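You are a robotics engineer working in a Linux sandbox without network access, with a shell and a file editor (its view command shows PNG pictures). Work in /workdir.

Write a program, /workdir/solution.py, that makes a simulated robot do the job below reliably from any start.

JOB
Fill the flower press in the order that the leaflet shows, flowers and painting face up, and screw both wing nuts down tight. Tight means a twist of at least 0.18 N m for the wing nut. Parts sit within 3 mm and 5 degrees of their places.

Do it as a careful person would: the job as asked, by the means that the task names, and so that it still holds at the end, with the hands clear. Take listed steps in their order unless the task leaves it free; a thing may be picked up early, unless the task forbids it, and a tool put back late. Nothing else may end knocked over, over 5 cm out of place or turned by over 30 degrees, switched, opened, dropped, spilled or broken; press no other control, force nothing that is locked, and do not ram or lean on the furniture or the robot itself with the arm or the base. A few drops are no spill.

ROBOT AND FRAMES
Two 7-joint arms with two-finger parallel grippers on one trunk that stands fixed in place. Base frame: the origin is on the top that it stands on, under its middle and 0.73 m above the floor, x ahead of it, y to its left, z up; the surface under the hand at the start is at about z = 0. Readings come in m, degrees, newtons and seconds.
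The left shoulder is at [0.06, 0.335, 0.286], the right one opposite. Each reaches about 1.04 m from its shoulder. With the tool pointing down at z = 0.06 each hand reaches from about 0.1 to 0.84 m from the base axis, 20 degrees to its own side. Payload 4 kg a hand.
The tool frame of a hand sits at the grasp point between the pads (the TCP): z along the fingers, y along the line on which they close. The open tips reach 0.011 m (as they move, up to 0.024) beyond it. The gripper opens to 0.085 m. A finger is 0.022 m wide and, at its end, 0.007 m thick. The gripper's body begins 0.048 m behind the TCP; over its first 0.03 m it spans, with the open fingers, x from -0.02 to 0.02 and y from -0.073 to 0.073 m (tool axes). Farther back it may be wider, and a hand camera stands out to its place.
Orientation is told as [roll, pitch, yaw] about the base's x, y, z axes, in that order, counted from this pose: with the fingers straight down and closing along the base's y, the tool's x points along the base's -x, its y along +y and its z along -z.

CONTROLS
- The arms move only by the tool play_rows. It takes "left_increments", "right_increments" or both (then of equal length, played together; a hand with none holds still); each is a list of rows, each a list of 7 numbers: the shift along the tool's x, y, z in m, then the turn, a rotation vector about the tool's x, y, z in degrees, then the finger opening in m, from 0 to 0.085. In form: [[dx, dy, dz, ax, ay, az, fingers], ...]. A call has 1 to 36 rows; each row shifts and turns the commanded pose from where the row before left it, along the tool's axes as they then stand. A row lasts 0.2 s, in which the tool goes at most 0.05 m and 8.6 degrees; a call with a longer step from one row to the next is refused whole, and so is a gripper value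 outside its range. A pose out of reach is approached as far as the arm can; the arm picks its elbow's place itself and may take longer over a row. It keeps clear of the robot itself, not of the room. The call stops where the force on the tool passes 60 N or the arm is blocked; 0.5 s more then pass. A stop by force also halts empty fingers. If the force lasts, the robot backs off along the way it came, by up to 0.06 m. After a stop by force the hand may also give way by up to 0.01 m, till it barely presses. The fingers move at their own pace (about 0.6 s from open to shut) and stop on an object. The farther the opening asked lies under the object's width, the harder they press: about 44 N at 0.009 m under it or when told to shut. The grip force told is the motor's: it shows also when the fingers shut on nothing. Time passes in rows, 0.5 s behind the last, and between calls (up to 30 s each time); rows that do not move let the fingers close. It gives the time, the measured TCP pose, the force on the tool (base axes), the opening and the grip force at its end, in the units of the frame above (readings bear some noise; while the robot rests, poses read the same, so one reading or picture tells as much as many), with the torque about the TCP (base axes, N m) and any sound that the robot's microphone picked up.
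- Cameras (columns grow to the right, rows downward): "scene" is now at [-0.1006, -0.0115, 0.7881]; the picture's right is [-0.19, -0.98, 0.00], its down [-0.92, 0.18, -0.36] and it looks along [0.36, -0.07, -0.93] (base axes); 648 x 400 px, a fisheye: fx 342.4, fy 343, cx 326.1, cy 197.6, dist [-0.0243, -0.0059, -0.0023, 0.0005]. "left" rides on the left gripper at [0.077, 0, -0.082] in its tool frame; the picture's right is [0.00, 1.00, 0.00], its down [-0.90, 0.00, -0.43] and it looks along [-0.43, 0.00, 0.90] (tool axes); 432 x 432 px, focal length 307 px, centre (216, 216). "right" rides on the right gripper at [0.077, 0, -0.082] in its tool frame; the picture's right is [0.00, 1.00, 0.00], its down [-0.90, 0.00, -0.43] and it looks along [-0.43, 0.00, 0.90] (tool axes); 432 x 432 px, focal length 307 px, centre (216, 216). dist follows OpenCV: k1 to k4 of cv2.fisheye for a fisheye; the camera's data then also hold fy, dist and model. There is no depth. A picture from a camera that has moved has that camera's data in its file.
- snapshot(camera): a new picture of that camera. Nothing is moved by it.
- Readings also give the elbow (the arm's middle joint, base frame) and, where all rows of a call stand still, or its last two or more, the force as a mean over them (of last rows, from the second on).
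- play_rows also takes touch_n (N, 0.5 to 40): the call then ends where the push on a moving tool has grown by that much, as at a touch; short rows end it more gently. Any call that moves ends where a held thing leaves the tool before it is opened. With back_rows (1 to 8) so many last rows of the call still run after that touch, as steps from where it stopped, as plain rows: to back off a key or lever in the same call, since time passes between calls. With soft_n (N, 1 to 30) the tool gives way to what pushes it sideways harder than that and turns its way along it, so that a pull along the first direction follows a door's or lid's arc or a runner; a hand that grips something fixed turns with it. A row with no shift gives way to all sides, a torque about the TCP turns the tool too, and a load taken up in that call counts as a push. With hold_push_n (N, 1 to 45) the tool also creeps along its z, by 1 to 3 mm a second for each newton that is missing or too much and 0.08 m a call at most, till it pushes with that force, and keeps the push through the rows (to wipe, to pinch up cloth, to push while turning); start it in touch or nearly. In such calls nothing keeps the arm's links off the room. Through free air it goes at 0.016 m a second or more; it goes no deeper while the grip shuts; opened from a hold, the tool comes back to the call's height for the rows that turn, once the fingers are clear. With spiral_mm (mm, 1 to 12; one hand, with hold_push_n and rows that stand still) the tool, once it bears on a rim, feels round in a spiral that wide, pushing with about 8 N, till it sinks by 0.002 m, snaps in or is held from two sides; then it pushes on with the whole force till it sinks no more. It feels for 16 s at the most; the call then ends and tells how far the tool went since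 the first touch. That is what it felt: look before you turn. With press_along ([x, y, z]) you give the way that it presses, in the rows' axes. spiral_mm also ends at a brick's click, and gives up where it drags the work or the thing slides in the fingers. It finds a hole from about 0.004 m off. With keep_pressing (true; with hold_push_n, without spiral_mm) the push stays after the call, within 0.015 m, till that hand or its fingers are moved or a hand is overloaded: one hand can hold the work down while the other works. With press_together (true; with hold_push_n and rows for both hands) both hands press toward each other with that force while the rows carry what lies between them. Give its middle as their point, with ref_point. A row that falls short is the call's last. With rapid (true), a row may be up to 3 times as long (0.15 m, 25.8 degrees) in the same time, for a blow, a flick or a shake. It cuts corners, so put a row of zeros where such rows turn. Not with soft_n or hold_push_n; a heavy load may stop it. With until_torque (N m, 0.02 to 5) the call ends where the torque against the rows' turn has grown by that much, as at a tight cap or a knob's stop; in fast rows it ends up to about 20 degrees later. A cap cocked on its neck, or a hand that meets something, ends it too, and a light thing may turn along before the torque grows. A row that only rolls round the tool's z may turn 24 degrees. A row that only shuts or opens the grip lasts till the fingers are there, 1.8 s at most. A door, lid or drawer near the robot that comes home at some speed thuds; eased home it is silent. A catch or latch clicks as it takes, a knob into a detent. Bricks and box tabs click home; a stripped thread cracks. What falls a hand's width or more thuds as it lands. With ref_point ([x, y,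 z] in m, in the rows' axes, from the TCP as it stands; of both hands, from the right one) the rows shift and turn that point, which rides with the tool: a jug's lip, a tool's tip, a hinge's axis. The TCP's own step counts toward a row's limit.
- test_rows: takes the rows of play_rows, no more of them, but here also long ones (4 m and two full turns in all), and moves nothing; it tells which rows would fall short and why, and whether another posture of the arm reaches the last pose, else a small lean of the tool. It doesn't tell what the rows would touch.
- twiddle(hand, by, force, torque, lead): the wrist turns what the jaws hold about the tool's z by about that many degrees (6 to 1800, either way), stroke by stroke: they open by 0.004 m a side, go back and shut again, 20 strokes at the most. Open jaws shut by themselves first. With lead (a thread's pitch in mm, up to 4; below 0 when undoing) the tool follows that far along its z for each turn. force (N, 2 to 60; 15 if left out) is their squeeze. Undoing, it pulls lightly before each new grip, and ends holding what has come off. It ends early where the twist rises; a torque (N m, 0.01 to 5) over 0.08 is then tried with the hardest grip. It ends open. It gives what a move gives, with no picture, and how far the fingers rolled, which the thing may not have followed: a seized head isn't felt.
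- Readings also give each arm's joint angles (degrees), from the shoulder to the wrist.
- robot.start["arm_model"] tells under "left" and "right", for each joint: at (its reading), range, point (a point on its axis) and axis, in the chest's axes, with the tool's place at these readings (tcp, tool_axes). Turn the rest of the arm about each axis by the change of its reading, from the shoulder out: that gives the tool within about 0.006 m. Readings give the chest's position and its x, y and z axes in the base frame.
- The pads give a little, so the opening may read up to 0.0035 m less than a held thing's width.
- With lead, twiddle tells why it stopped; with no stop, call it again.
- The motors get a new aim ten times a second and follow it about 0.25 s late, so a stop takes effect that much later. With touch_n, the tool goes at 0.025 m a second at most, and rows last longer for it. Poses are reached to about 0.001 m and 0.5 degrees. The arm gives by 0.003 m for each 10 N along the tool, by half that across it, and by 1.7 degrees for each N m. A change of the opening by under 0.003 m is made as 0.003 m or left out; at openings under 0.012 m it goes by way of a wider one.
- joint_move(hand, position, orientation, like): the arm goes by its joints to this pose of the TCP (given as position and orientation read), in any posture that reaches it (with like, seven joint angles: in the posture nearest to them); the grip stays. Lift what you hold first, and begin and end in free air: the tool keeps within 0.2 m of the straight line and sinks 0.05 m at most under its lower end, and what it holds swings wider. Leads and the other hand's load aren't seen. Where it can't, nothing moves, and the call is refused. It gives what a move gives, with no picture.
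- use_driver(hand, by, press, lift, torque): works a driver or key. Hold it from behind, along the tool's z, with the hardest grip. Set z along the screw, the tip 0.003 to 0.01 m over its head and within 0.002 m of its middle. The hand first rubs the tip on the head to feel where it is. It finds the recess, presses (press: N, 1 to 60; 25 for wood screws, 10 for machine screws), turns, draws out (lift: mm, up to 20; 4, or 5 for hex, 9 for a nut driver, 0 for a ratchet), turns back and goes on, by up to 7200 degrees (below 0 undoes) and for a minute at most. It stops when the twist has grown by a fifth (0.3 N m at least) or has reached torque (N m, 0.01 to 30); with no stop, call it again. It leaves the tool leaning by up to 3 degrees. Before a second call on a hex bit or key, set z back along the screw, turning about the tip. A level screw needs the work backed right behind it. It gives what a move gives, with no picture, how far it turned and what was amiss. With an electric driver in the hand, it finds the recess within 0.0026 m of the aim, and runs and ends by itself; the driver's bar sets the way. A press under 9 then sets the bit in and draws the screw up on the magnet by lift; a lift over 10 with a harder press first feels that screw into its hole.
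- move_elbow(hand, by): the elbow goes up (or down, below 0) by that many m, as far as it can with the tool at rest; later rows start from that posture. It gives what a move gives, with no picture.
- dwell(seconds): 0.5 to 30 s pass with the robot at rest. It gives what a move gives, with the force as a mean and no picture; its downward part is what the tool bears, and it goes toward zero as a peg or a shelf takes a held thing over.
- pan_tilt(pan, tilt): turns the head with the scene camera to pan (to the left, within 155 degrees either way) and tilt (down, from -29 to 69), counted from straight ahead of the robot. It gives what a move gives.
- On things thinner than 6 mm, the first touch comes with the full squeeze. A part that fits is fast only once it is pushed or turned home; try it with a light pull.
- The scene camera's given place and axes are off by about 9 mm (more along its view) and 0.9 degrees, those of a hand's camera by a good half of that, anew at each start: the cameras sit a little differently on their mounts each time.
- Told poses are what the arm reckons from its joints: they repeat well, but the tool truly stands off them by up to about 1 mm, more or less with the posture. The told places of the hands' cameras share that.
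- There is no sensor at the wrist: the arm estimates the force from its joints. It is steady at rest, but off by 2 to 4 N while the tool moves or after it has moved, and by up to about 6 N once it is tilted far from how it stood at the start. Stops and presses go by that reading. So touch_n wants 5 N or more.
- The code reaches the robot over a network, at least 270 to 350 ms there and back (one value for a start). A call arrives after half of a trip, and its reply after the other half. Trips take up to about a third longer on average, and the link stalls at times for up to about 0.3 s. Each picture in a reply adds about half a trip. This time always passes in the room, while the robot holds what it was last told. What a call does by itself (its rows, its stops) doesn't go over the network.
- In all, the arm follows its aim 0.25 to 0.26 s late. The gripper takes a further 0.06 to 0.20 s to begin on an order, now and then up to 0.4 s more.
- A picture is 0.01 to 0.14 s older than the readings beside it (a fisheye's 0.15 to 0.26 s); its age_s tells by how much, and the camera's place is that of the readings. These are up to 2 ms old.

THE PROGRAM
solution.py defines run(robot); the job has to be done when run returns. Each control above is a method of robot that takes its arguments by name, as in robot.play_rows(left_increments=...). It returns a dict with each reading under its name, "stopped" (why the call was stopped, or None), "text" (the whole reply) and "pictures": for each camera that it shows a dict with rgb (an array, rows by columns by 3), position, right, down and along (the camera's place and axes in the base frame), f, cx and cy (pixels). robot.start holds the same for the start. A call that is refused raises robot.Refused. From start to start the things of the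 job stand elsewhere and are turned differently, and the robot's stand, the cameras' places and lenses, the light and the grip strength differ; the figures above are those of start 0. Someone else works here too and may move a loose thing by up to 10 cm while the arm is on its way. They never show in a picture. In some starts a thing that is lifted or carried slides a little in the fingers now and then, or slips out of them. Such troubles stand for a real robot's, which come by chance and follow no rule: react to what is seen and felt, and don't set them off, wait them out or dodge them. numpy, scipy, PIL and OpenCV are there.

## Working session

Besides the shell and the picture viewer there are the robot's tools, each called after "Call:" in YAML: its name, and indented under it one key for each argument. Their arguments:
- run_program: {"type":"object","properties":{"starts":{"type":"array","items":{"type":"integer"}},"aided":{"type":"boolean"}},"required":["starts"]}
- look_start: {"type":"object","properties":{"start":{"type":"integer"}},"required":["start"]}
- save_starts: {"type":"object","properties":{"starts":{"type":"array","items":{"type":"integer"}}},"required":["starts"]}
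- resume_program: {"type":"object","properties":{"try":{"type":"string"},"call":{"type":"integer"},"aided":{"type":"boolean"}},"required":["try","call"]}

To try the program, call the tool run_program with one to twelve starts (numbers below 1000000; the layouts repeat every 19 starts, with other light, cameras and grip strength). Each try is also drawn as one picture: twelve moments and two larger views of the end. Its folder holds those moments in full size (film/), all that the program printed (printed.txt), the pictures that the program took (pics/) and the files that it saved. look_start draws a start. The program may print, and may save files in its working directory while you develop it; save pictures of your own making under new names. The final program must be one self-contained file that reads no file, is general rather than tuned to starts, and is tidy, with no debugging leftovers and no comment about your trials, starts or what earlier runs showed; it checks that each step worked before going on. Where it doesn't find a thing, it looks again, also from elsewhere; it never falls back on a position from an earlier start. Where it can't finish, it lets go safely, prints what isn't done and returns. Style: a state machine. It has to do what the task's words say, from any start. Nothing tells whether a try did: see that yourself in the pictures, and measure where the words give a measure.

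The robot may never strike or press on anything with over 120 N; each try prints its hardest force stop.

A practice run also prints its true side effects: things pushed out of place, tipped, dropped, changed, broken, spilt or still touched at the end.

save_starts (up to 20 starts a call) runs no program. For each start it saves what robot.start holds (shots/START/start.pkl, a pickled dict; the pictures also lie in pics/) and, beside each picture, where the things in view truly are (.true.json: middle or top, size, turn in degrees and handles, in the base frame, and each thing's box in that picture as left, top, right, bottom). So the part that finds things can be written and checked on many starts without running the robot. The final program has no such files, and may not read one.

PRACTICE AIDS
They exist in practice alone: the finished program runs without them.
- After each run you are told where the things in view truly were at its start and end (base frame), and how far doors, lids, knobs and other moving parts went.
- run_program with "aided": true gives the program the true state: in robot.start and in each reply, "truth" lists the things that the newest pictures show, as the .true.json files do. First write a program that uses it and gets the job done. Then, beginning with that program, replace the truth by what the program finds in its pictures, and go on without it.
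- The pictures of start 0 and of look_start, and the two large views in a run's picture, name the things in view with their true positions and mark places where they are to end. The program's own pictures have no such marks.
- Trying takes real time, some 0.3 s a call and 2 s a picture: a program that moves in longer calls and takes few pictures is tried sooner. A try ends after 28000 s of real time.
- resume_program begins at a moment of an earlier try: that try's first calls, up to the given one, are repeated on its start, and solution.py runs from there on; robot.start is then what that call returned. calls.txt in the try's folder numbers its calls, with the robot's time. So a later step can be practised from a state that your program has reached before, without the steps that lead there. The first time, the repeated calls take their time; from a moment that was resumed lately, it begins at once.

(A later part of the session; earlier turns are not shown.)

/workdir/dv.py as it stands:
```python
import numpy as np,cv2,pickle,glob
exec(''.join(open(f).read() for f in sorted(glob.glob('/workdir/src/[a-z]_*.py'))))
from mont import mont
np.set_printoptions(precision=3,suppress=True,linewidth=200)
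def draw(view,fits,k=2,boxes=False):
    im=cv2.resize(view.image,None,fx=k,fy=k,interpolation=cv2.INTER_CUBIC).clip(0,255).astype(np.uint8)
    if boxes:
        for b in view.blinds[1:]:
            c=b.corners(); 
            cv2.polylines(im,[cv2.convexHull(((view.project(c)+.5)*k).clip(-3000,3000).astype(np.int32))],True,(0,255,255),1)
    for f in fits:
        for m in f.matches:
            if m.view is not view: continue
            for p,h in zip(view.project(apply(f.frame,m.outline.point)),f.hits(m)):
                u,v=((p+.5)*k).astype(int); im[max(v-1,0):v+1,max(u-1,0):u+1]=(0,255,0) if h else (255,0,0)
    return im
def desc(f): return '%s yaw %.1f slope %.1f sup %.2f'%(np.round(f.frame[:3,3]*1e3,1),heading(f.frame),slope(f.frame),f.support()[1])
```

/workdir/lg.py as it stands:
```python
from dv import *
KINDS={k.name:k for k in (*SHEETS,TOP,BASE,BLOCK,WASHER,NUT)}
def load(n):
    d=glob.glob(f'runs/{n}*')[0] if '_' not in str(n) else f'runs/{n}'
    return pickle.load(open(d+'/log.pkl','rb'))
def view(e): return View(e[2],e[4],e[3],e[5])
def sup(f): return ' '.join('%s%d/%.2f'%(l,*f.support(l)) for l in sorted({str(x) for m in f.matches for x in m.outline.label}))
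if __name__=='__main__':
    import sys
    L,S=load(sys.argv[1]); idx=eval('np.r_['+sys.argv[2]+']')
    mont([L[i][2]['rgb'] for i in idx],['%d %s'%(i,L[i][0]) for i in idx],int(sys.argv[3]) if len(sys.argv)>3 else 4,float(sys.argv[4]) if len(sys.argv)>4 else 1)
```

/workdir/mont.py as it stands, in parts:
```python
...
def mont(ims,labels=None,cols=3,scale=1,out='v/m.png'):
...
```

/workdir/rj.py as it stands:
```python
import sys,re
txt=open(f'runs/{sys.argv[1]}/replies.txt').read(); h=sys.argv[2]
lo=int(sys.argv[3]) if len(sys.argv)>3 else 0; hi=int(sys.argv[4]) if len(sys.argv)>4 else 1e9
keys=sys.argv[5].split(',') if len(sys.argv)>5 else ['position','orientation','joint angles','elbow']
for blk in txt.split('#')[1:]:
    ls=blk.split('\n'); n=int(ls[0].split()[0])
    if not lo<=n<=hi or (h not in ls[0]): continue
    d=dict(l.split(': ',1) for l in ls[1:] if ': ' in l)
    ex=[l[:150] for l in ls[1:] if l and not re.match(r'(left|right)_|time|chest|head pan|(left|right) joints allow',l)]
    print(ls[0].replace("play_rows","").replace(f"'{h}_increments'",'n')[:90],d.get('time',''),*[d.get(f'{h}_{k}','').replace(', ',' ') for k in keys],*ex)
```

Call:
resume_program:
  try: "015_start8"
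  call: 369

```text
start 8: the program ran to its end; ended at 767 s after 79 calls; force stops 0; side effects: none; picture: runs/017_start8/film.png
truly, at the start (base frame, m): flower press base middle [0.279, -0.013, 0.034], turned 10.0 degrees; daisy blotter middle [0.27, 0.2, 0.018], turned 5.0 degrees; corrugated pad middle [0.32, -0.254, 0.018], turned -3.0 degrees; fern blotter middle [0.256, 0.359, 0.018], turned 5.0 degrees; corrugated pad middle [0.316, -0.334, 0.018], turned -3.0 degrees; pansy blotter middle [0.277, 0.12, 0.018], turned 5.0 degrees; corrugated pad middle [0.311, -0.414, 0.018], turned -3.0 degrees; poppy blotter middle [0.263, 0.28, 0.018], turned 5.0 degrees; corrugated pad middle [0.306, -0.494, 0.018], turned -3.0 degrees; painted top board middle [0.435, -0.064, 0.006], turned 97.0 degrees; steel washer middle [0.435, 0.166, 0.022], turned 109.0 degrees; steel washer middle [0.481, -0.262, 0.022], turned 72.0 degrees; wing nut middle [0.416, 0.223, 0.03], turned 109.0 degrees; wing nut middle [0.463, -0.319, 0.03], turned 72.0 degrees; peg block middle [0.426, 0.194, 0.013], turned -71.0 degrees; peg block middle [0.472, -0.291, 0.013], turned -108.0 degrees
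truly, at the end (base frame, m): flower press base middle [0.272, 0.001, 0.034], turned -2.0 degrees; painted top board middle [0.272, 0.001, 0.049], turned -2.0 degrees; steel washer middle [0.334, -0.001, 0.056], turned 58.0 degrees; steel washer middle [0.21, 0.003, 0.056], turned -128.0 degrees; wing nut middle [0.334, -0.001, 0.066], turned 26.0 degrees; peg block middle [0.426, 0.194, 0.013], turned -71.0 degrees; leaflet middle [0.596, 0.022, 0.133], turned -88.0 degrees; drying rest middle [0.267, 0.24, 0.008], turned -85.0 degrees; teal painting smock middle [0.499, 0.783, 0.024], its own corners (two of the hem, then the upper outer ends) [[0.512, 0.879, 0.005], [0.587, 0.697, 0.003], [0.523, 0.74, 0.008], [0.444, 0.778, 0.003]], the middle of its top edge [0.564, 0.807, 0.001], 20% lying open; peg block middle [0.472, -0.291, 0.013], turned -108.0 degrees; drying rest middle [0.313, -0.374, 0.008], turned -93.0 degrees
 tool changed
turn t636 [340.3   0.   88.3] tw249.7 F [-2.5, 0.9, 3.9] Mz 0.13 0.0137
  nut [340.1   0.4  71. ] y-19.9 s0.0 bore38/0.61 rim59/0.53 wing 0 0.49 washer [340.4   0.6  57.6] y-19.9 s0.0 rim48/0.67 gap 5.40
   off [ 1.4  0.8 -0.4]
turn t648 [339.8   1.8  88.7] tw250.1 F [1.2, 1.8, 0.6] Mz 0.06 0.0137
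  nut [340.   -0.5  70.5] y160.1 s0.0 bore37/0.59 rim59/0.73 wing 0 0.69 washer [340.5  -0.2  56.2] y160.1 s0.0 rim48/0.46 gap 6.26
   off [ 0.1 -1.4 -0.3]
turn t660 [339.    0.4  88.8] tw250.2 F [1.5, 2.8, 0.5] Mz 0.21 0.0137
  nut [339.1   0.1  69.9] y160.1 s0.0 bore38/0.53 rim59/0.61 wing 0 0.65 washer [339.   -0.1  56.6] y160.1 s0.0 rim49/0.61 gap 5.25
   off [0.5 0.4 0. ]
turn t673 [338.9   0.4  87.8] tw250.0 F [1.1, 2.9, 2.7] Mz 0.12 0.0137
  nut [338.8  -1.1  69.4] y160.1 s0.0 bore37/0.57 rim59/0.71 wing 3 0.67 washer [339.   -1.2  56.9] y160.1 s0.0 rim49/0.47 gap 4.53
   off [-0.1 -1.   0. ]
turn t685 [338.5   0.   88.1] tw247.0 F [-1.2, 3.2, 2.5] Mz 0.2 0.0137
  nut [337.4  -1.1  68.3] y163.1 s0.0 bore38/0.58 rim59/0.66 wing 3 0.68 washer [337.5  -1.1  55.5] y163.1 s0.0 rim49/0.45 gap 4.78
   off [ 1.5 -0.5  0.8]
turn t697 [337.2  -0.6  86.4] tw243.9 F [0.8, 3.0, 0.8] Mz 0.13 0.0137
  nut [337.1  -1.5  67. ] y166.1 s0.0 bore38/0.71 rim59/0.63 wing -3 0.68 washer [336.8  -0.9  55.2] y166.1 s0.0 rim49/0.47 gap 3.76
   off [ 0.1 -1.   0.5]
turn t710 [336.6  -1.2  85. ] tw247.2 F [-0.1, 3.5, 0.8] Mz 0.11 0.0137
  nut [336.1  -1.   66.6] y163.1 s0.0 bore38/0.71 rim59/0.54 wing -3 0.57 washer [336.2  -1.8  56.4] y163.1 s0.0 rim48/0.44 gap 2.22
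   off [1.1 1.  0.4]
turn t722 [336.4  -0.2  83.7] tw250.3 F [0.5, 3.3, 1.9] Mz -0.01 0.0129
  nut [335.6  -1.3  65.5] y160.1 s0.0 bore37/0.57 rim59/0.47 wing -339 0.67 washer [335.2  -0.5  56.1] y160.1 s0.1 rim49/0.49 gap 1.34
   off [ 0.4 -0.7  0.3]
turn t736 [335.2  -0.9  83.4] tw228.9 F [-1.1, 1.8, 2.2] Mz 0.06 0.0137
  nut [335.7  -0.8  65.6] y-178.9 s0.0 bore38/0.61 rim59/0.56 wing 357 0.51 washer [336.2  -1.3  56.2] y-178.9 s0.0 rim49/0.47 gap 1.46
   off [-0.  -0.1 -0.8]
turn t749 [335.7  -0.8  83.8] tw232.2 F [-0.5, 2.0, 1.0] Mz 0.06 0.0129
  nut [334.8  -0.8  66.6] y178.1 s0.0 bore38/0.63 rim59/0.56 wing -354 0.50 washer [334.9  -1.   57.1] y178.1 s0.0 rim49/0.63 gap 1.47
   off [ 0.9  0.5 -1.1]
turn t761 [334.1  -0.6  84.6] tw226.5 F [0.5, 2.2, 0.4] Mz 0.2 0.0129
  nut [334.2  -1.2  66.2] y-175.9 s0.0 bore38/0.61 rim59/0.59 wing 24 0.67 washer [334.4  -0.7  57.7] y-175.9 s0.0 rim50/0.60 gap 0.51
```

```bash
cd /workdir; ls runs/017_start8; python3 rj.py 017_start8 right 418 460 orientation,force,moment,grip_width,finger_force | cut -c1-200; python3 - <<'E'
from lg import *
L,S=load('017_start8')
ims=[];lab=[]
for i in list(range(2,4))+list(range(12,24)):
    im=L[i][2]['rgb'][130:400,81:351]; ims.append((255*(im/255.)**.7).astype(np.uint8)); lab.append(str(i))
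mont(ims[2:],lab[2:],6,1.1)
E
```

```text
calls.txt
film
film.png
log.pkl
notes.txt
pics
printed.txt
replies.txt
solution.py
419 start_nut  {n: 10} 715.2 [0.4 -0.3 -16.5] [1.9 2.7 1.6] [-0.38 0.03 0.11] 0.0425 0.1
421 start_nut  {n: 3} 717.2 [-0.2 -0.1 -19.8] [0.0 2.2 0.7] [-0.29 -0.08 0.08] 0.0425 0.1
422 start_nut  {n: 2} 718.9 [-0.2 -0.1 -19.8] [1.2 2.0 1.2] [-0.44 0.2 0.03] 0.0137 31.0
423 start_nut  {n: 10} 722.1 [0.1 -0.2 160.0] [0.5 3.3 1.9] [-0.28 -0.08 -0.01] 0.0129 30.8
424 start_nut  {n: 2} 724.0 [0.2 -0.1 160.1] [-0.9 3.5 1.7] [-0.39 -0.12 0.01] 0.0422 0.2
426 start_nut  {n: 10} 727.7 [-0.3 0.2 -20.0] [-0.4 3.4 1.5] [-0.4 -0.19 -0.02] 0.0422 0.1
428 start_nut  {n: 5} 730.3 [-0.1 -0.3 1.6] [-0.5 1.8 0.8] [-0.35 -0.03 0.21] 0.0422 0.1
429 start_nut  {n: 2} 732.0 [-0.1 -0.4 1.6] [-0.9 4.4 2.2] [-0.46 -0.26 0.17] 0.0137 30.4
430 start_nut  {n: 10} 736.0 [-0.1 0.1 -178.4] [-1.1 1.8 2.2] [-0.16 -0.05 0.06] 0.0137 31.1
431 start_nut  {n: 2} 738.2 [-0.1 0.0 -178.4] [-0.5 3.1 1.3] [-0.43 -0.13 0.12] 0.0425 0.1
433 start_nut  {n: 10} 742.0 [0.1 -0.4 1.5] [1.0 0.8 2.0] [-0.15 0.18 0.11] 0.0425 0.1
435 start_nut  {n: 3} 743.9 [-0.5 0.2 -1.8] [-1.0 2.5 2.8] [-0.34 -0.26 0.08] 0.0425 0.1
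436 start_nut  {n: 2} 745.6 [-0.5 0.2 -1.7] [-1.2 2.6 2.7] [-0.35 -0.29 0.08] 0.0137 31.1
437 start_nut  {n: 10} 748.9 [0.0 -0.2 178.2] [-0.5 2.0 1.0] [-0.15 -0.22 0.06] 0.0129 31.0
438 start_nut  {n: 2} 750.5 [0.0 -0.2 178.3] [-0.3 2.2 1.2] [-0.26 -0.1 0.07] 0.0422 0.0
440 start_nut  {n: 10} 754.2 [-0.1 0.1 -1.7] [-1.4 1.0 0.0] [-0.13 -0.18 0.18] 0.0422 0.0
442 start_nut  {n: 3} 756.2 [0.3 0.1 4.2] [-0.4 4.2 0.3] [-0.6 -0.11 0.08] 0.0422 0.1
443 start_nut  {n: 2} 757.8 [0.3 0.1 4.1] [0.0 2.7 0.8] [-0.51 -0.11 0.03] 0.0133 30.4
444 start_nut  {n: 10} 761.1 [-0.2 0.0 -175.9] [0.5 2.2 0.4] [-0.28 -0.01 0.2] 0.0129 31.1
445 start_nut  {n: 2} 762.7 [-0.2 0.0 -175.8] [0.4 3.8 0.5] [-0.59 -0.04 0.11] 0.0414 0.1
447 start_nut  {n: 10} 766.5 [0.0 -0.1 4.2] [0.5 2.5 1.4] [-0.25 0.06 0.05] 0.0414 0.1
```

View /workdir/v/m.png

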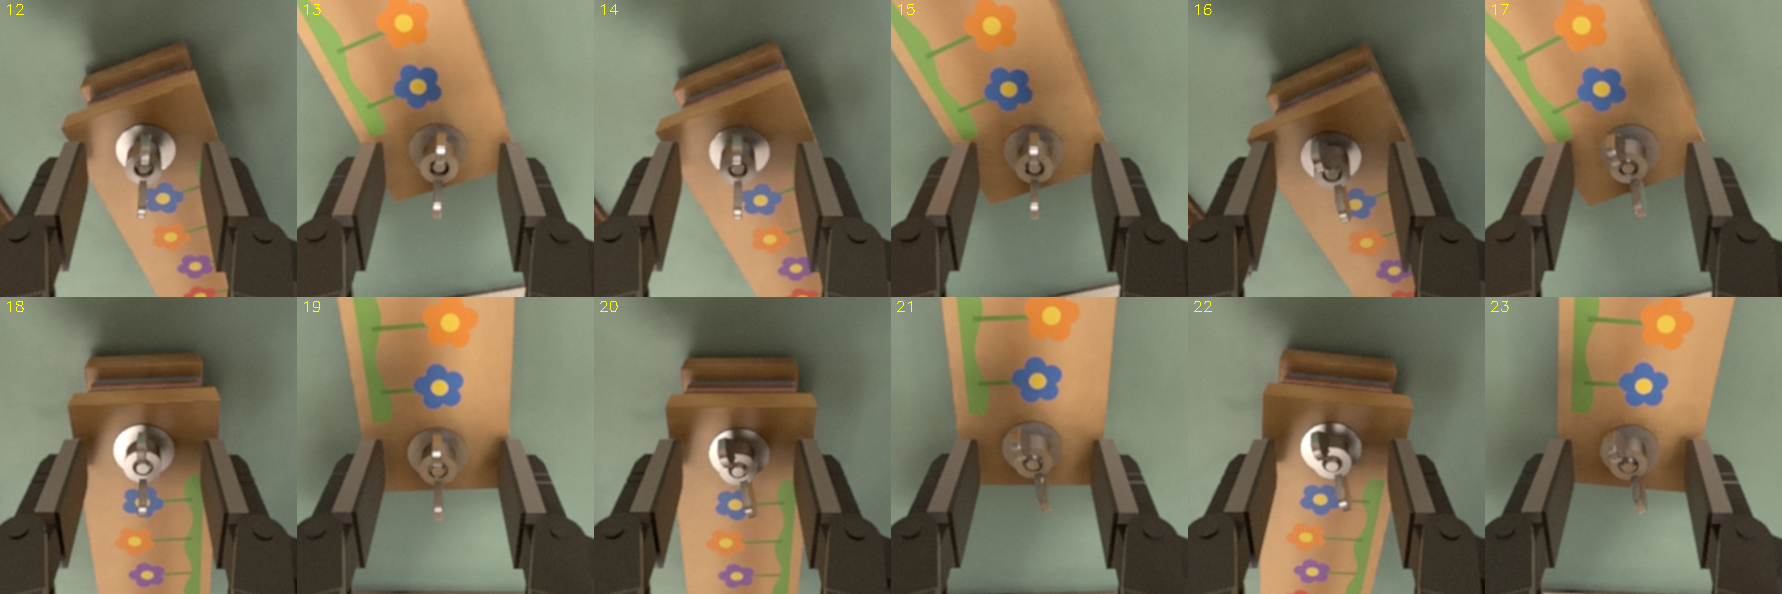

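```bash
cd /workdir && wc -l src/*.py && cat src/a_head.py src/f_job.py
```

```text
  193 src/a_head.py
  298 src/b_vision.py
   64 src/c_calib.py
  173 src/c_find.py
   49 src/c_leaflet.py
  186 src/d_arm.py
   91 src/e_plan.py
  381 src/f_job.py
 1435 total
"""Fill the flower press in the leaflet's order and screw both wing nuts tight.

Parts are found by colour and size, then measured by fitting their outlines to the
hand cameras' pictures. Poses are 4x4 matrices in the base frame; lengths are in m.
A flat part's frame lies in the middle of its top face, x along it, z up.
"""
import copy
import itertools
from dataclasses import dataclass

import cv2
import numpy as np
from scipy.optimize import least_squares, linear_sum_assignment
from scipy.spatial.transform import Rotation


# ---------------------------------------------------------------- the kit

@dataclass(frozen=True)
class Kind:
    name: str
    size: tuple             # length, width, height of the face
    tint: tuple             # log(red/green), log(blue/green), each less the table's
    mark: tuple = ()        # x and y span of a patch that has more paint than its opposite
    rounding: float = 0.0   # of its edges; a rounded board is measured by its silhouette
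    feet: float = 0.0       # how far the silhouette ends above the table


WOOD, STEEL = (0.50, -0.30), (0.27, 0.04)
BLOTTER = (0.150, 0.050, 0.003)
BLOOM = ((0.022, 0.040), (-0.012, 0.012))
DAISY = Kind("daisy blotter", BLOTTER, (0.04, 0.25), BLOOM)
FERN = Kind("fern blotter", BLOTTER, (0.50, 0.13), ((-0.032, -0.018), (0.008, 0.015)))
PANSY = Kind("pansy blotter", BLOTTER, (0.31, -0.38), BLOOM)
POPPY = Kind("poppy blotter", BLOTTER, (0.06, -0.18), BLOOM)
PAD = Kind("corrugated pad", (0.150, 0.050, 0.004), WOOD)
TOP = Kind("top board", (0.164, 0.056, 0.011), WOOD, ((-0.035, 0.035), (-0.0215, -0.0185)))
BASE = Kind("press base", (0.1644, 0.0565, 0.016), WOOD, rounding=0.001, feet=0.0035)
BLOCK = Kind("peg block", (0.1044, 0.0403, 0.011), WOOD, rounding=0.001)
WASHER = Kind("washer", (0.023, 0.023, 0.002), STEEL)
NUT = Kind("wing nut", (0.033, 0.0138, 0.008), STEEL)
BLOTTERS = (DAISY, FERN, PANSY, POPPY)
SHEETS = (*BLOTTERS, PAD)
RINGS = (WASHER, NUT)

REST_HEIGHT = 0.016         # the sheets lie this high on their drying rests
HOLE_X, HOLE_RADIUS, BORE_RADIUS = 0.062, 0.0042, 0.0035
BOLT_RADIUS, BOLT_CHAMFER, BOLT_LENGTH = 0.003, 0.00085, 0.051
PEG_X, PEG_HEIGHT = 0.030, 0.021
BOLTS = (-HOLE_X, HOLE_X)
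WING_CREST = ((0.008, 0.0055), (0.0095, 0.0085), (0.011, 0.0097), (0.0125, 0.01), (0.014, 0.0093))


# ---------------------------------------------------------------- poses

UP = np.array([0.0, 0.0, 1.0])


def pose(rotation=np.eye(3), position=(0, 0, 0)):
    matrix = np.eye(4)
    matrix[:3, :3], matrix[:3, 3] = rotation, position
    return matrix


def shift(x=0.0, y=0.0, z=0.0):
    return pose(position=(x, y, z))


def turn(yaw=0.0, pitch=0.0, roll=0.0):
    return pose(Rotation.from_euler("xyz", [roll, pitch, yaw], degrees=True).as_matrix())


def nudged(frame, step):
    """The frame after a small shift and rotation vector (radians) in its own axes."""
    return frame @ pose(cv2.Rodrigues(np.array(step[3:6], float))[0], step[:3])


def step_between(start, end):
    relative = inverse(start) @ end
    return np.r_[relative[:3, 3], Rotation.from_matrix(relative[:3, :3]).as_rotvec()]


def inverse(frame):
    return pose(frame[:3, :3].T, -frame[:3, :3].T @ frame[:3, 3])


def apply(frame, points):
    return np.asarray(points, float) @ frame[:3, :3].T + frame[:3, 3]


def unit(vectors):
    return vectors / (np.linalg.norm(vectors, axis=-1, keepdims=True) + 1e-12)


def heading(frame):
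    return np.degrees(np.arctan2(frame[1, 0], frame[0, 0]))


def slope(frame):
    return np.degrees(np.arccos(min(1.0, abs(frame[2, 2]))))


def levelled(frame):
    return shift(*frame[:3, 3]) @ turn(heading(frame))


def raised(frame, by):
    return shift(z=by) @ frame


def at_height(frame, height):
    return raised(frame, height - frame[2, 3])


def same_way(frame, other):
    """The frame, turned half round if its x then points more like the other's."""
    return frame if frame[:3, 0] @ other[:3, 0] > 0 else frame @ turn(180)


def apart(first, second):
    """Level distance between two frames."""
    return np.linalg.norm(first[:2, 3] - second[:2, 3])


def grid(xs, ys, z=0.0):
    x, y = np.meshgrid(xs, ys)
    return np.dstack([x, y, np.full_like(x, z, dtype=float)])


@dataclass
class Box:
    frame: np.ndarray
    low: tuple
    high: tuple

    def corners(self):
        return apply(self.frame, list(itertools.product(*zip(self.low, self.high))))

    def covers(self, place):
        """Whether this x, y lies within the box, seen from above."""
        local = apply(inverse(self.frame), [*place[:2], self.frame[2, 3]])[:2]
        return bool(np.all((local > self.low[:2]) & (local < self.high[:2])))

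    def distance(self, points):
        local = apply(inverse(self.frame), points)
        return np.linalg.norm(local - np.clip(local, self.low, self.high), axis=-1).min()

    def hides(self, points, eye):
        to_box = inverse(self.frame)
        start = apply(to_box, points)
        way = apply(to_box, eye) - start + 1e-12
        first, second = (self.low - start) / way, (self.high - start) / way
        enter, leave = np.minimum(first, second).max(-1), np.maximum(first, second).min(-1)
        return (enter < leave) & (leave > 0) & (enter < 1)


def slab(frame, size, margin=0.0):
    """The box that a flat part fills, with a margin round its sides."""
    x, y = size[0] / 2 + margin, size[1] / 2 + margin
    return Box(frame, (-x, -y, -size[2]), (x, y, 0.0))


# ---------------------------------------------------------------- the gripper

TOOL_DOWN = pose(np.diag([-1.0, 1.0, -1.0]))
CAMERA_IN_TOOL = pose(Rotation.from_euler("ZXY", [90, -25.48, 0], degrees=True).as_matrix(),
                      (0.077, 0.0, -0.0815))
FINGER_HALF_WIDTH = 0.011
WIDE_OPEN = 0.085


def tip_reach(opening):
    """How far the fingertips stand beyond the TCP."""
    return np.interp(opening, [0.0, 0.015, 0.03, 0.04, 0.05, 0.06, 0.072, 0.085],
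                     [0.0239, 0.0242, 0.0235, 0.0225, 0.0211, 0.0188, 0.0155, 0.0109])


def finger_boxes(tool, opening):
    """Generous boxes round the pads, the finger links and the gripper's body."""
    tip, inner = tip_reach(opening), opening / 2
    boxes = [Box(tool, (-0.022, -0.075, -0.09), (0.022, 0.075, -0.046))]
    for side in (tool, tool @ turn(180)):
        boxes += [Box(side, (-0.0125, inner - 0.0008, -0.05), (0.0125, inner + 0.010, tip + 0.001)),
                  Box(side, (-0.015, inner, -0.05), (0.015, inner + 0.019, tip - 0.014)),
                  Box(side, (-0.021, inner - 0.003, -0.06), (0.021, inner + 0.04, tip - 0.038))]
    return boxes



def hand_boxes(tool, opening):
    """The fingers, the gripper's body, the camera and the wrist."""
    return finger_boxes(tool, opening) + [Box(tool, (0.0, -0.025, -0.115), (0.1, 0.025, -0.068)),
                                          Box(tool, (-0.045, -0.045, -0.3), (0.045, 0.045, -0.085))]


# ---------------------------------------------------------------- the job

TRIES_PER_STEP = 6


class Job:
    """A state machine. Each state is a method that gives the next state, or None at the end."""

    def __init__(self, robot):
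        self.robot = robot
        self.arms = (Arm(robot, "left"), Arm(robot, "right"))
        self.leaflet = None
        self.places = {}        # kind: where parts of it were last seen
        self.press = None       # the base's frame; the pictures' heads point along its x
        self.stack = 0.0        # height of what lies on the base
        self.bare = {WASHER: list(BOLTS), NUT: list(BOLTS)}     # the bolts that still lack one
        self.steps = []         # the parts still to be put on
        self.part = None        # the frame of the part in work, where it was found
        self.grip = None
        self.troubles = 0

    def run(self):
        state = self.read_leaflet
        while state:
            try:
                state = state()
            except (Trouble, self.robot.Refused) as trouble:
                print(f"{state.__name__}: {trouble}")
                self.troubles += 1
                state = self.recover if self.troubles < TRIES_PER_STEP else None

    @property
    def kind(self):
        return self.steps[0]

    # -- looking for things

    def blinds(self):
        return [Box(self.leaflet, (-0.01, -0.22, -0.2), (0.31, 0.22, 0.004))]

    def obstacles(self):
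        """Points on the leaflet's lower half and on the bolts."""
        points = [apply(self.leaflet, grid(np.arange(0, 0.3, 0.015), np.arange(-0.21, 0.211, 0.015)))]
        if self.press is not None:
            points.append(apply(self.press, [[x, 0, z] for x in (-HOLE_X, HOLE_X)
                                             for z in np.linspace(0, BOLT_LENGTH, 6)]))
        return np.vstack([each.reshape(-1, 3) for each in points])

    def use(self, arm):
        """Makes room for this arm."""
        for other in self.arms:
            if other is not arm:
                other.park()
        return arm

    def overview(self, pan=0, tilt=54):
        for arm in self.arms:
            arm.park()
        self.robot.pan_tilt(pan=pan, tilt=tilt)
        return View(self.robot.snapshot(camera="scene")["pictures"]["scene"])

    def look_at(self, place, distance=0.26, arms=None):
        """A hand camera's view of this point, from whichever arm gets there more easily."""
        obstacles = self.obstacles()
        options = sorted(((cost + 0.5 * arm.parked + np.linalg.norm(place - arm.shoulder), arm, tool)
                          for arm in arms or self.arms for cost, tool in vantages(arm, place, distance)
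                          if np.isfinite(cost)), key=lambda option: option[0])
        for _, arm, tool in options:
            if not crowding(tool, WIDE_OPEN, obstacles) and self.use(arm).reaches([tool]):
                arm.opening = WIDE_OPEN
                arm.travel(tool, 0.12)
                return arm.look()
        return None

    def loose_parts(self, view, kind):
        """Frames of the parts of this kind in the view that aren't on the press."""
        frames = [fit.frame for fit in spot_parts(view, kind, self.blinds())]
        if kind is not BASE and self.press is not None:
            frames = [frame for frame in frames if apart(frame, self.press) > 0.03]
        if kind.mark:
            frames = [head_first(view, frame, kind) for frame in frames]
        return [frame for frame in frames if frame is not None]

    def search_places(self, kind):
        """Where to look: where it was last, where the head's camera sees it, then everywhere."""
        landmark = BLOCK if kind in RINGS else kind
        yield from (frame[:3, 3] for frame in self.places.get(kind, []))
        yield from (frame[:3, 3] for frame in likely_places(self.overview(), landmark, self.blinds()))
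        for index, y in enumerate(np.linspace(0.68, -0.58, 8)):
            yield from (np.array([x, y, 0.01]) for x in (0.2, 0.4)[::(-1) ** index])

    def find(self, kind):
        """The frame of a loose part of this kind, measured by a hand's camera."""
        for place in self.search_places(kind):
            view = self.look_at(place)
            frames = self.loose_parts(view, kind) if view else []
            if frames:
                frames.sort(key=lambda frame: np.linalg.norm(frame[:3, 3] - place))
                unseen = [old for old in self.places.get(kind, []) if kind in RINGS
                          and all(apart(old, frame) > 0.06 for frame in frames)]
                self.places[kind] = frames + unseen
                return frames[0]
        raise Trouble(f"the {kind.name} isn't found")

    # -- getting ready

    def read_leaflet(self):
        for pan, tilt in ((0, 54), (0, 44), (15, 50), (-15, 50)):
            view = self.overview(pan, tilt)
            self.leaflet = find_leaflet(view)
            layers = None if self.leaflet is None else read_order(view, self.leaflet)
            if layers:
                self.steps = [*layers, WASHER, WASHER, NUT, NUT]
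                self.places = {kind: likely_places(view, kind, self.blinds())
                               for kind in (*SHEETS, TOP, BASE, BLOCK)}
                self.places[WASHER], self.places[NUT] = self.places[BLOCK][:2], self.places[BLOCK][:2]
                return self.calibrate_cameras
        raise Trouble("the leaflet can't be read")

    def calibrate_cameras(self):
        """Each hand looks at the sheets on its side from all round, which shows how its camera sits."""
        for arm in self.arms:
            if arm.table is not None:
                continue
            sheets = [frame[:3, 3] for kind in SHEETS for frame in self.places[kind][:4 if kind is PAD else 1]]
            own = sorted(sheets, key=lambda place: -arm.side * place[1])[:3 + self.troubles % 2]
            if not own:
                raise Trouble("no sheets are seen")
            away = np.mean(own, 0)[:2] - arm.shoulder[:2]
            middle = arm.shoulder[:2] + unit(away) * max(np.linalg.norm(away), 0.23)
            views = []
            for aside, height, twist, pitch in ((0.06, 0.18, 15, 0), (-0.06, 0.18, 85, 0), (0.06, 0.18, 155, 0),
                                                (-0.06, 0.18, 225, 0), (0.06, 0.15, 120, 0), (-0.06, 0.12, 15, 20)):
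                tool = arm.twisted(middle[0], middle[1] + arm.side * aside, height, twist, pitch)
                self.use(arm).go(arm.clear_of_shoulder(tool))
                views.append(arm.look())
            result = calibrate(views, self.blinds())
            if result is None:
                raise Trouble(f"the {arm.name} camera's views don't agree")
            arm.mount, found = result
            arm.table = np.median([view.table for view in views], 0)
            for kind in {kind for kind, _ in found}:
                frames = [frame for other, frame in found if other is kind]
                if kind.mark:
                    ways = [head_first(view, frames[0], kind) for view in views]
                    frames = [way for way in ways if way is not None][:1] or frames
                self.places[kind] = frames
        return self.find_press

    def find_press(self):
        """Finds the base, and settles which way the pictures' heads are to point on it."""
        self.find(TOP)
        self.press = self.find(BASE)
        def effort(yaw):
            return sum(min([grip.cost for grip in self.grips(kind, self.places[kind][0], [turn(yaw)])] + [20])
                       for kind in (*BLOTTERS, TOP) if self.places[kind])
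        self.press = self.press @ turn(min((0, 180), key=effort))
        return self.next_step

    # -- choosing a grip

    def placing_cost(self, arm, kind, tool, obstacles):
        cost = arm.strain(tool) + arm.strain(raised(tool, 0.07))
        if kind is NUT and np.isfinite(cost):
            if not 0 < arm.twist(tool) - 180 * arm.side < 290:
                return np.inf
            cost += arm.strain(tool @ turn(180)) + max(crowding(tool @ turn(yaw), 0.04, obstacles)
                                                       for yaw in range(0, 181, 45))
        return cost

    def grips(self, kind, part, targets):
        """The ways to take this part to one of these targets that the arms can reach, the best first."""
        obstacles, found = self.obstacles(), []
        yaws = range(0, 360, 30 if kind is WASHER else 180)
        pitches = {WASHER: PITCHES[3:], NUT: (0,)}.get(kind, PITCHES)
        for arm, yaw, pitch in itertools.product(self.arms, yaws, pitches):
            hold = hold_on(kind, part, yaw, pitch)
            cost = arm.strain(part @ hold) + abs(pitch - (14 if kind is WASHER else 6)) / (30 if pitch > 0 else 18)
            if kind in RINGS and np.isfinite(cost):
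                above = camera_over(raised(part @ hold, 0.07), part[:3, 3])
                cost += min(arm.strain(above), 3) / 2 + crowding(above, WIDE_OPEN, obstacles)
            if np.isfinite(cost):
                cost += crowding(part @ hold, kind.size[1] + 0.014, obstacles) + apart(part, pose(position=arm.shoulder))
                for target in targets:
                    placing = self.placed(kind, target) @ hold
                    found.append(Grip(arm, hold, target, cost + apart(part, placing) + self.placing_cost(
                        arm, kind, placing, obstacles[:-12])))
        return sorted((grip for grip in found if np.isfinite(grip.cost)), key=lambda grip: grip.cost)

    def placed(self, kind=None, target=None):
        """The frame that a part, by default the one in work, is to have on the press."""
        kind, target = kind or self.kind, self.grip.target if target is None else target
        under = self.stack + (WASHER.size[2] if kind is NUT else 0)
        return raised(levelled(self.press) @ target, under + kind.size[2])

    def next_step(self):
        self.troubles = 0
        return self.find_part if self.steps else self.finish

    def find_part(self):
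        self.part = self.find(self.kind)
        return self.plan

    def plan(self):
        if self.kind in RINGS:
            targets = [shift(x) @ turn(yaw) for x in self.bare[self.kind] for yaw in range(0, 360, 30)]
        else:
            targets = [turn(0)] if self.kind.mark else [turn(0), turn(180)]
        grips = self.grips(self.kind, self.part, targets)[:12]
        for self.grip in grips + (self.grips(self.kind, self.part, [turn(180)]) if self.kind.mark else []):
            taking, placing = self.part @ self.grip.hold, self.placed() @ self.grip.hold
            if self.use(self.grip.arm).reaches([raised(taking, 0.09), taking, raised(taking, 0.09),
                                                raised(placing, 0.09), placing]):
                return self.approach
        raise Trouble(f"no arm can take the {self.kind.name} to the press")

    # -- picking up

    def approach(self):
        arm, kind = self.grip.arm, self.kind
        arm.opening = kind.size[1] + 0.014
        tool = raised(self.part @ self.grip.hold, 0.07 if kind in RINGS else 0.085)
        arm.travel(arm.clear_of_shoulder(camera_over(tool, self.part[:3, 3])) if kind in RINGS else tool, 0.12)
        fit = measure_part(arm.look(), kind, self.part, self.blinds())
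        if fit is None or apart(fit.frame, self.part) > 0.008:
            raise Trouble(f"the {kind.name} isn't where it was")
        self.part = same_way(fit.frame, self.part)
        return self.take

    def take(self):
        arm, kind = self.grip.arm, self.kind
        width, taking = kind.size[1], self.part @ self.grip.hold
        from_above = arm.view
        arm.go(at_height(taking, min(arm.aim[2, 3], taking[2, 3] + 0.07)), raised(taking, 0.016))
        if arm.feel(taking):
            raise Trouble(f"a finger has met something beside the {kind.name}")
        if kind in RINGS:
            # A second view tells how deep the ring will sit in the fingers.
            fit = fit_outline([from_above, arm.look()], part_model(kind), self.part,
                              play(0.002, 0.002, 0.3, 0.3), (5, 3, 2, 2))
            self.last_press=[fit]
            if not has_edges(kind, fit):
                raise Trouble(f"the {kind.name} isn't between the fingers")
            self.grip.hold = inverse(fit.frame) @ arm.aim
        arm.set_fingers(0 if kind is NUT else width - 0.004)
        if not (arm.grips() and -0.0045 < arm.reading("grip_width") - width < 0.003):
            raise Trouble(f"the fingers have missed the {kind.name}")
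        arm.holding = True
        self.places[kind] = self.places[kind][1:]
        arm.go(raised(taking, 0.008), pace=0.008)
        return self.carry_ring if kind in RINGS else self.carry

    # -- putting on

    def measure_hold(self, view):
        """Measures how the part sits in the fingers; gives its frame."""
        guess = view.tool @ inverse(self.grip.hold)
        attempts = ((play(0.004, 0.003, 5, 2), (7, 4, 2.5, 2)), (play(0.015, 0.01, 15, 4), (30, 20, 12, 7, 4, 2.5, 2)))
        if self.kind in RINGS:
            attempts = ((play(0.002, 0.0003, 1, 0.3), (5, 3, 2, 2)), (play(0.005, 0.002, 10, 0.3), (14, 9, 5, 3, 2)))
        for slack, reaches in attempts:
            fit = fit_outline([view], part_model(self.kind), guess, slack, reaches)
            if shows_held(self.kind, fit):
                self.grip.hold = inverse(fit.frame) @ view.tool
                return fit.frame
        raise Trouble(f"the {self.kind.name} can't be made out in the fingers")

    def measure_press(self, views):
        """Measures the base anew; tells whether it was found near where it stood."""
        guess = at_height(levelled(self.press), BASE.size[2])
        fits = [fit_outline([view], press_model(self.stack, self.bare[NUT]), guess, play(0.005, 0.002, 0.25, 3))
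                for view in views]
        self.last_press=fits
        frames = [fit.frame for fit in fits
                  if fit.shows("", 50, 0.65) and sum(fit.shows(label, 15) for label in ("side", "bolt+", "bolt-")) > 1]
        if frames:
            self.press = nudged(frames[0], step_between(frames[0], frames[-1]) / 2)
        return bool(frames)

    def carry(self):
        """Brings the part beside the press, where one picture shows both, on either side."""
        arm, views = self.grip.arm, []
        for tool in side_looks(self.grip, self.kind, self.placed(), self.press,
                               press_model(self.stack, self.bare[NUT])):
            arm.travel(tool, tool[2, 3])
            views.append(arm.look())
            views[-1].blinds.append(slab(self.measure_hold(views[-1]), self.kind.size, 0.002))
        if not self.measure_press(views):
            raise Trouble("the press isn't where it was")
        return self.line_up

    def carry_ring(self):
        """Brings a washer or nut to the press and measures its bolt's tip from two sides."""
        arm, x = self.grip.arm, self.grip.target[0, 3]
        tool = at_height(self.placed(), CARRY_HEIGHT) @ self.grip.hold
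        looks = next((pair for pair in bolt_looks(arm, tool, apply(self.press, [x, 0, BOLT_LENGTH]))[:6]
                      if arm.reaches(pair)), None)
        if looks is None:
            raise Trouble("the bolt can't be looked at")
        views = []
        for look in looks:
            arm.travel(look, look[2, 3])
            views.append(arm.look())
            views[-1].blinds.append(slab(self.measure_hold(views[-1]), self.kind.size, 0.002))
        board = fit_outline(views, lambda eye: Outline.join(slab_outline(TOP, eye)), raised(self.press, self.stack),
                            play(0.005, 0.002, 0.3, 3))
        bolt = measure_bolt(views, board.frame @ shift(x, 0, -self.stack), self.stack)
        self.last_press=[board,bolt]
        if not (board.shows("", 40, 0.6) and bolt.shows("", 25, 0.5)):
            raise Trouble("the press isn't where it was")
        self.press = bolt.frame @ shift(-x)
        return self.line_up

    def miss(self, held, wanted):
        """How far the held part's holes are off their places, seen from above."""
        holes = [[x, 0, -self.kind.size[2]] for x in ((0,) if self.kind in RINGS else BOLTS)]
        return np.linalg.norm((apply(held, holes) - apply(wanted, holes))[:, :2], axis=1).max()

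    def line_up(self):
        arm = self.grip.arm
        over = at_height(self.placed(), self.press[2, 3] + BOLT_LENGTH + 0.004 + self.kind.size[2])
        arm.go(raised(over @ self.grip.hold, 0.015), over @ self.grip.hold)
        for _ in range(4):
            held = self.measure_hold(arm.look())
            self.last_miss=self.miss(held, over)
            if self.miss(held, over) < (0.00045 if self.kind in RINGS else 0.0006) and slope(held) < 1.5:
                break
            arm.hop(over @ self.grip.hold)
        return self.start_nut if self.kind is NUT else self.thread

    def thread(self):
        """Lowers the part over the bolts' tips, and sees that they haven't pushed it askew."""
        arm, hold = self.grip.arm, self.grip.hold
        touched = arm.feel(raised(arm.aim, -0.004 - self.kind.size[2] - (0.001 if self.kind is WASHER else 0.004)))
        self.measure_hold(arm.look())
        moved = step_between(inverse(hold), inverse(self.grip.hold))
        self.last_moved=moved
        if touched or np.linalg.norm(moved[3:5]) > np.radians(2) or abs(moved[2]) > 0.002:
            raise Trouble(f"the {self.kind.name} has met a bolt's tip")
        return self.lay_down

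    def lay_down(self):
        arm, kind = self.grip.arm, self.kind
        gap = tips_below(kind, self.grip.hold) + 0.0012
        goal = at_height(arm.aim, (self.placed() @ self.grip.hold)[2, 3] + gap)
        if arm.feel(goal) and arm.aim[2, 3] > goal[2, 3] + 0.004:
            raise Trouble(f"the {kind.name} sticks on the bolts")
        arm.set_fingers(kind.size[1] + 0.014)
        arm.go(raised(arm.aim, 0.09))
        return self.check_layer

    def check_layer(self):
        view, kind = self.grip.arm.look(), self.kind
        if kind is WASHER:
            self.bare[WASHER].remove(self.grip.target[0, 3])
            self.steps.pop(0)
            return self.next_step
        fit = fit_outline([view], lambda eye: Outline.join(slab_outline(kind, eye)), self.placed(),
                          play(0.001, 0.0004, 0.15, 0.7), (4, 2.5, 2), bolt_boxes(self.press))
        off = step_between(self.placed(), fit.frame)
        self.last_check=(0,fit,off)
        if not (fit.shows("", 40, 0.55) and fit.shows("end", 6) and np.abs(off[:3]).max() < 0.003):
            raise Trouble(f"the {kind.name} doesn't lie flat in the press")
        self.stack += self.steps.pop(0).size[2]
        return self.next_step

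    def start_nut(self):
        return None

    def recover(self):
        return None

    def finish(self):
        for arm in self.arms:
            arm.park()


def run(robot):
    Job(robot).run()
```

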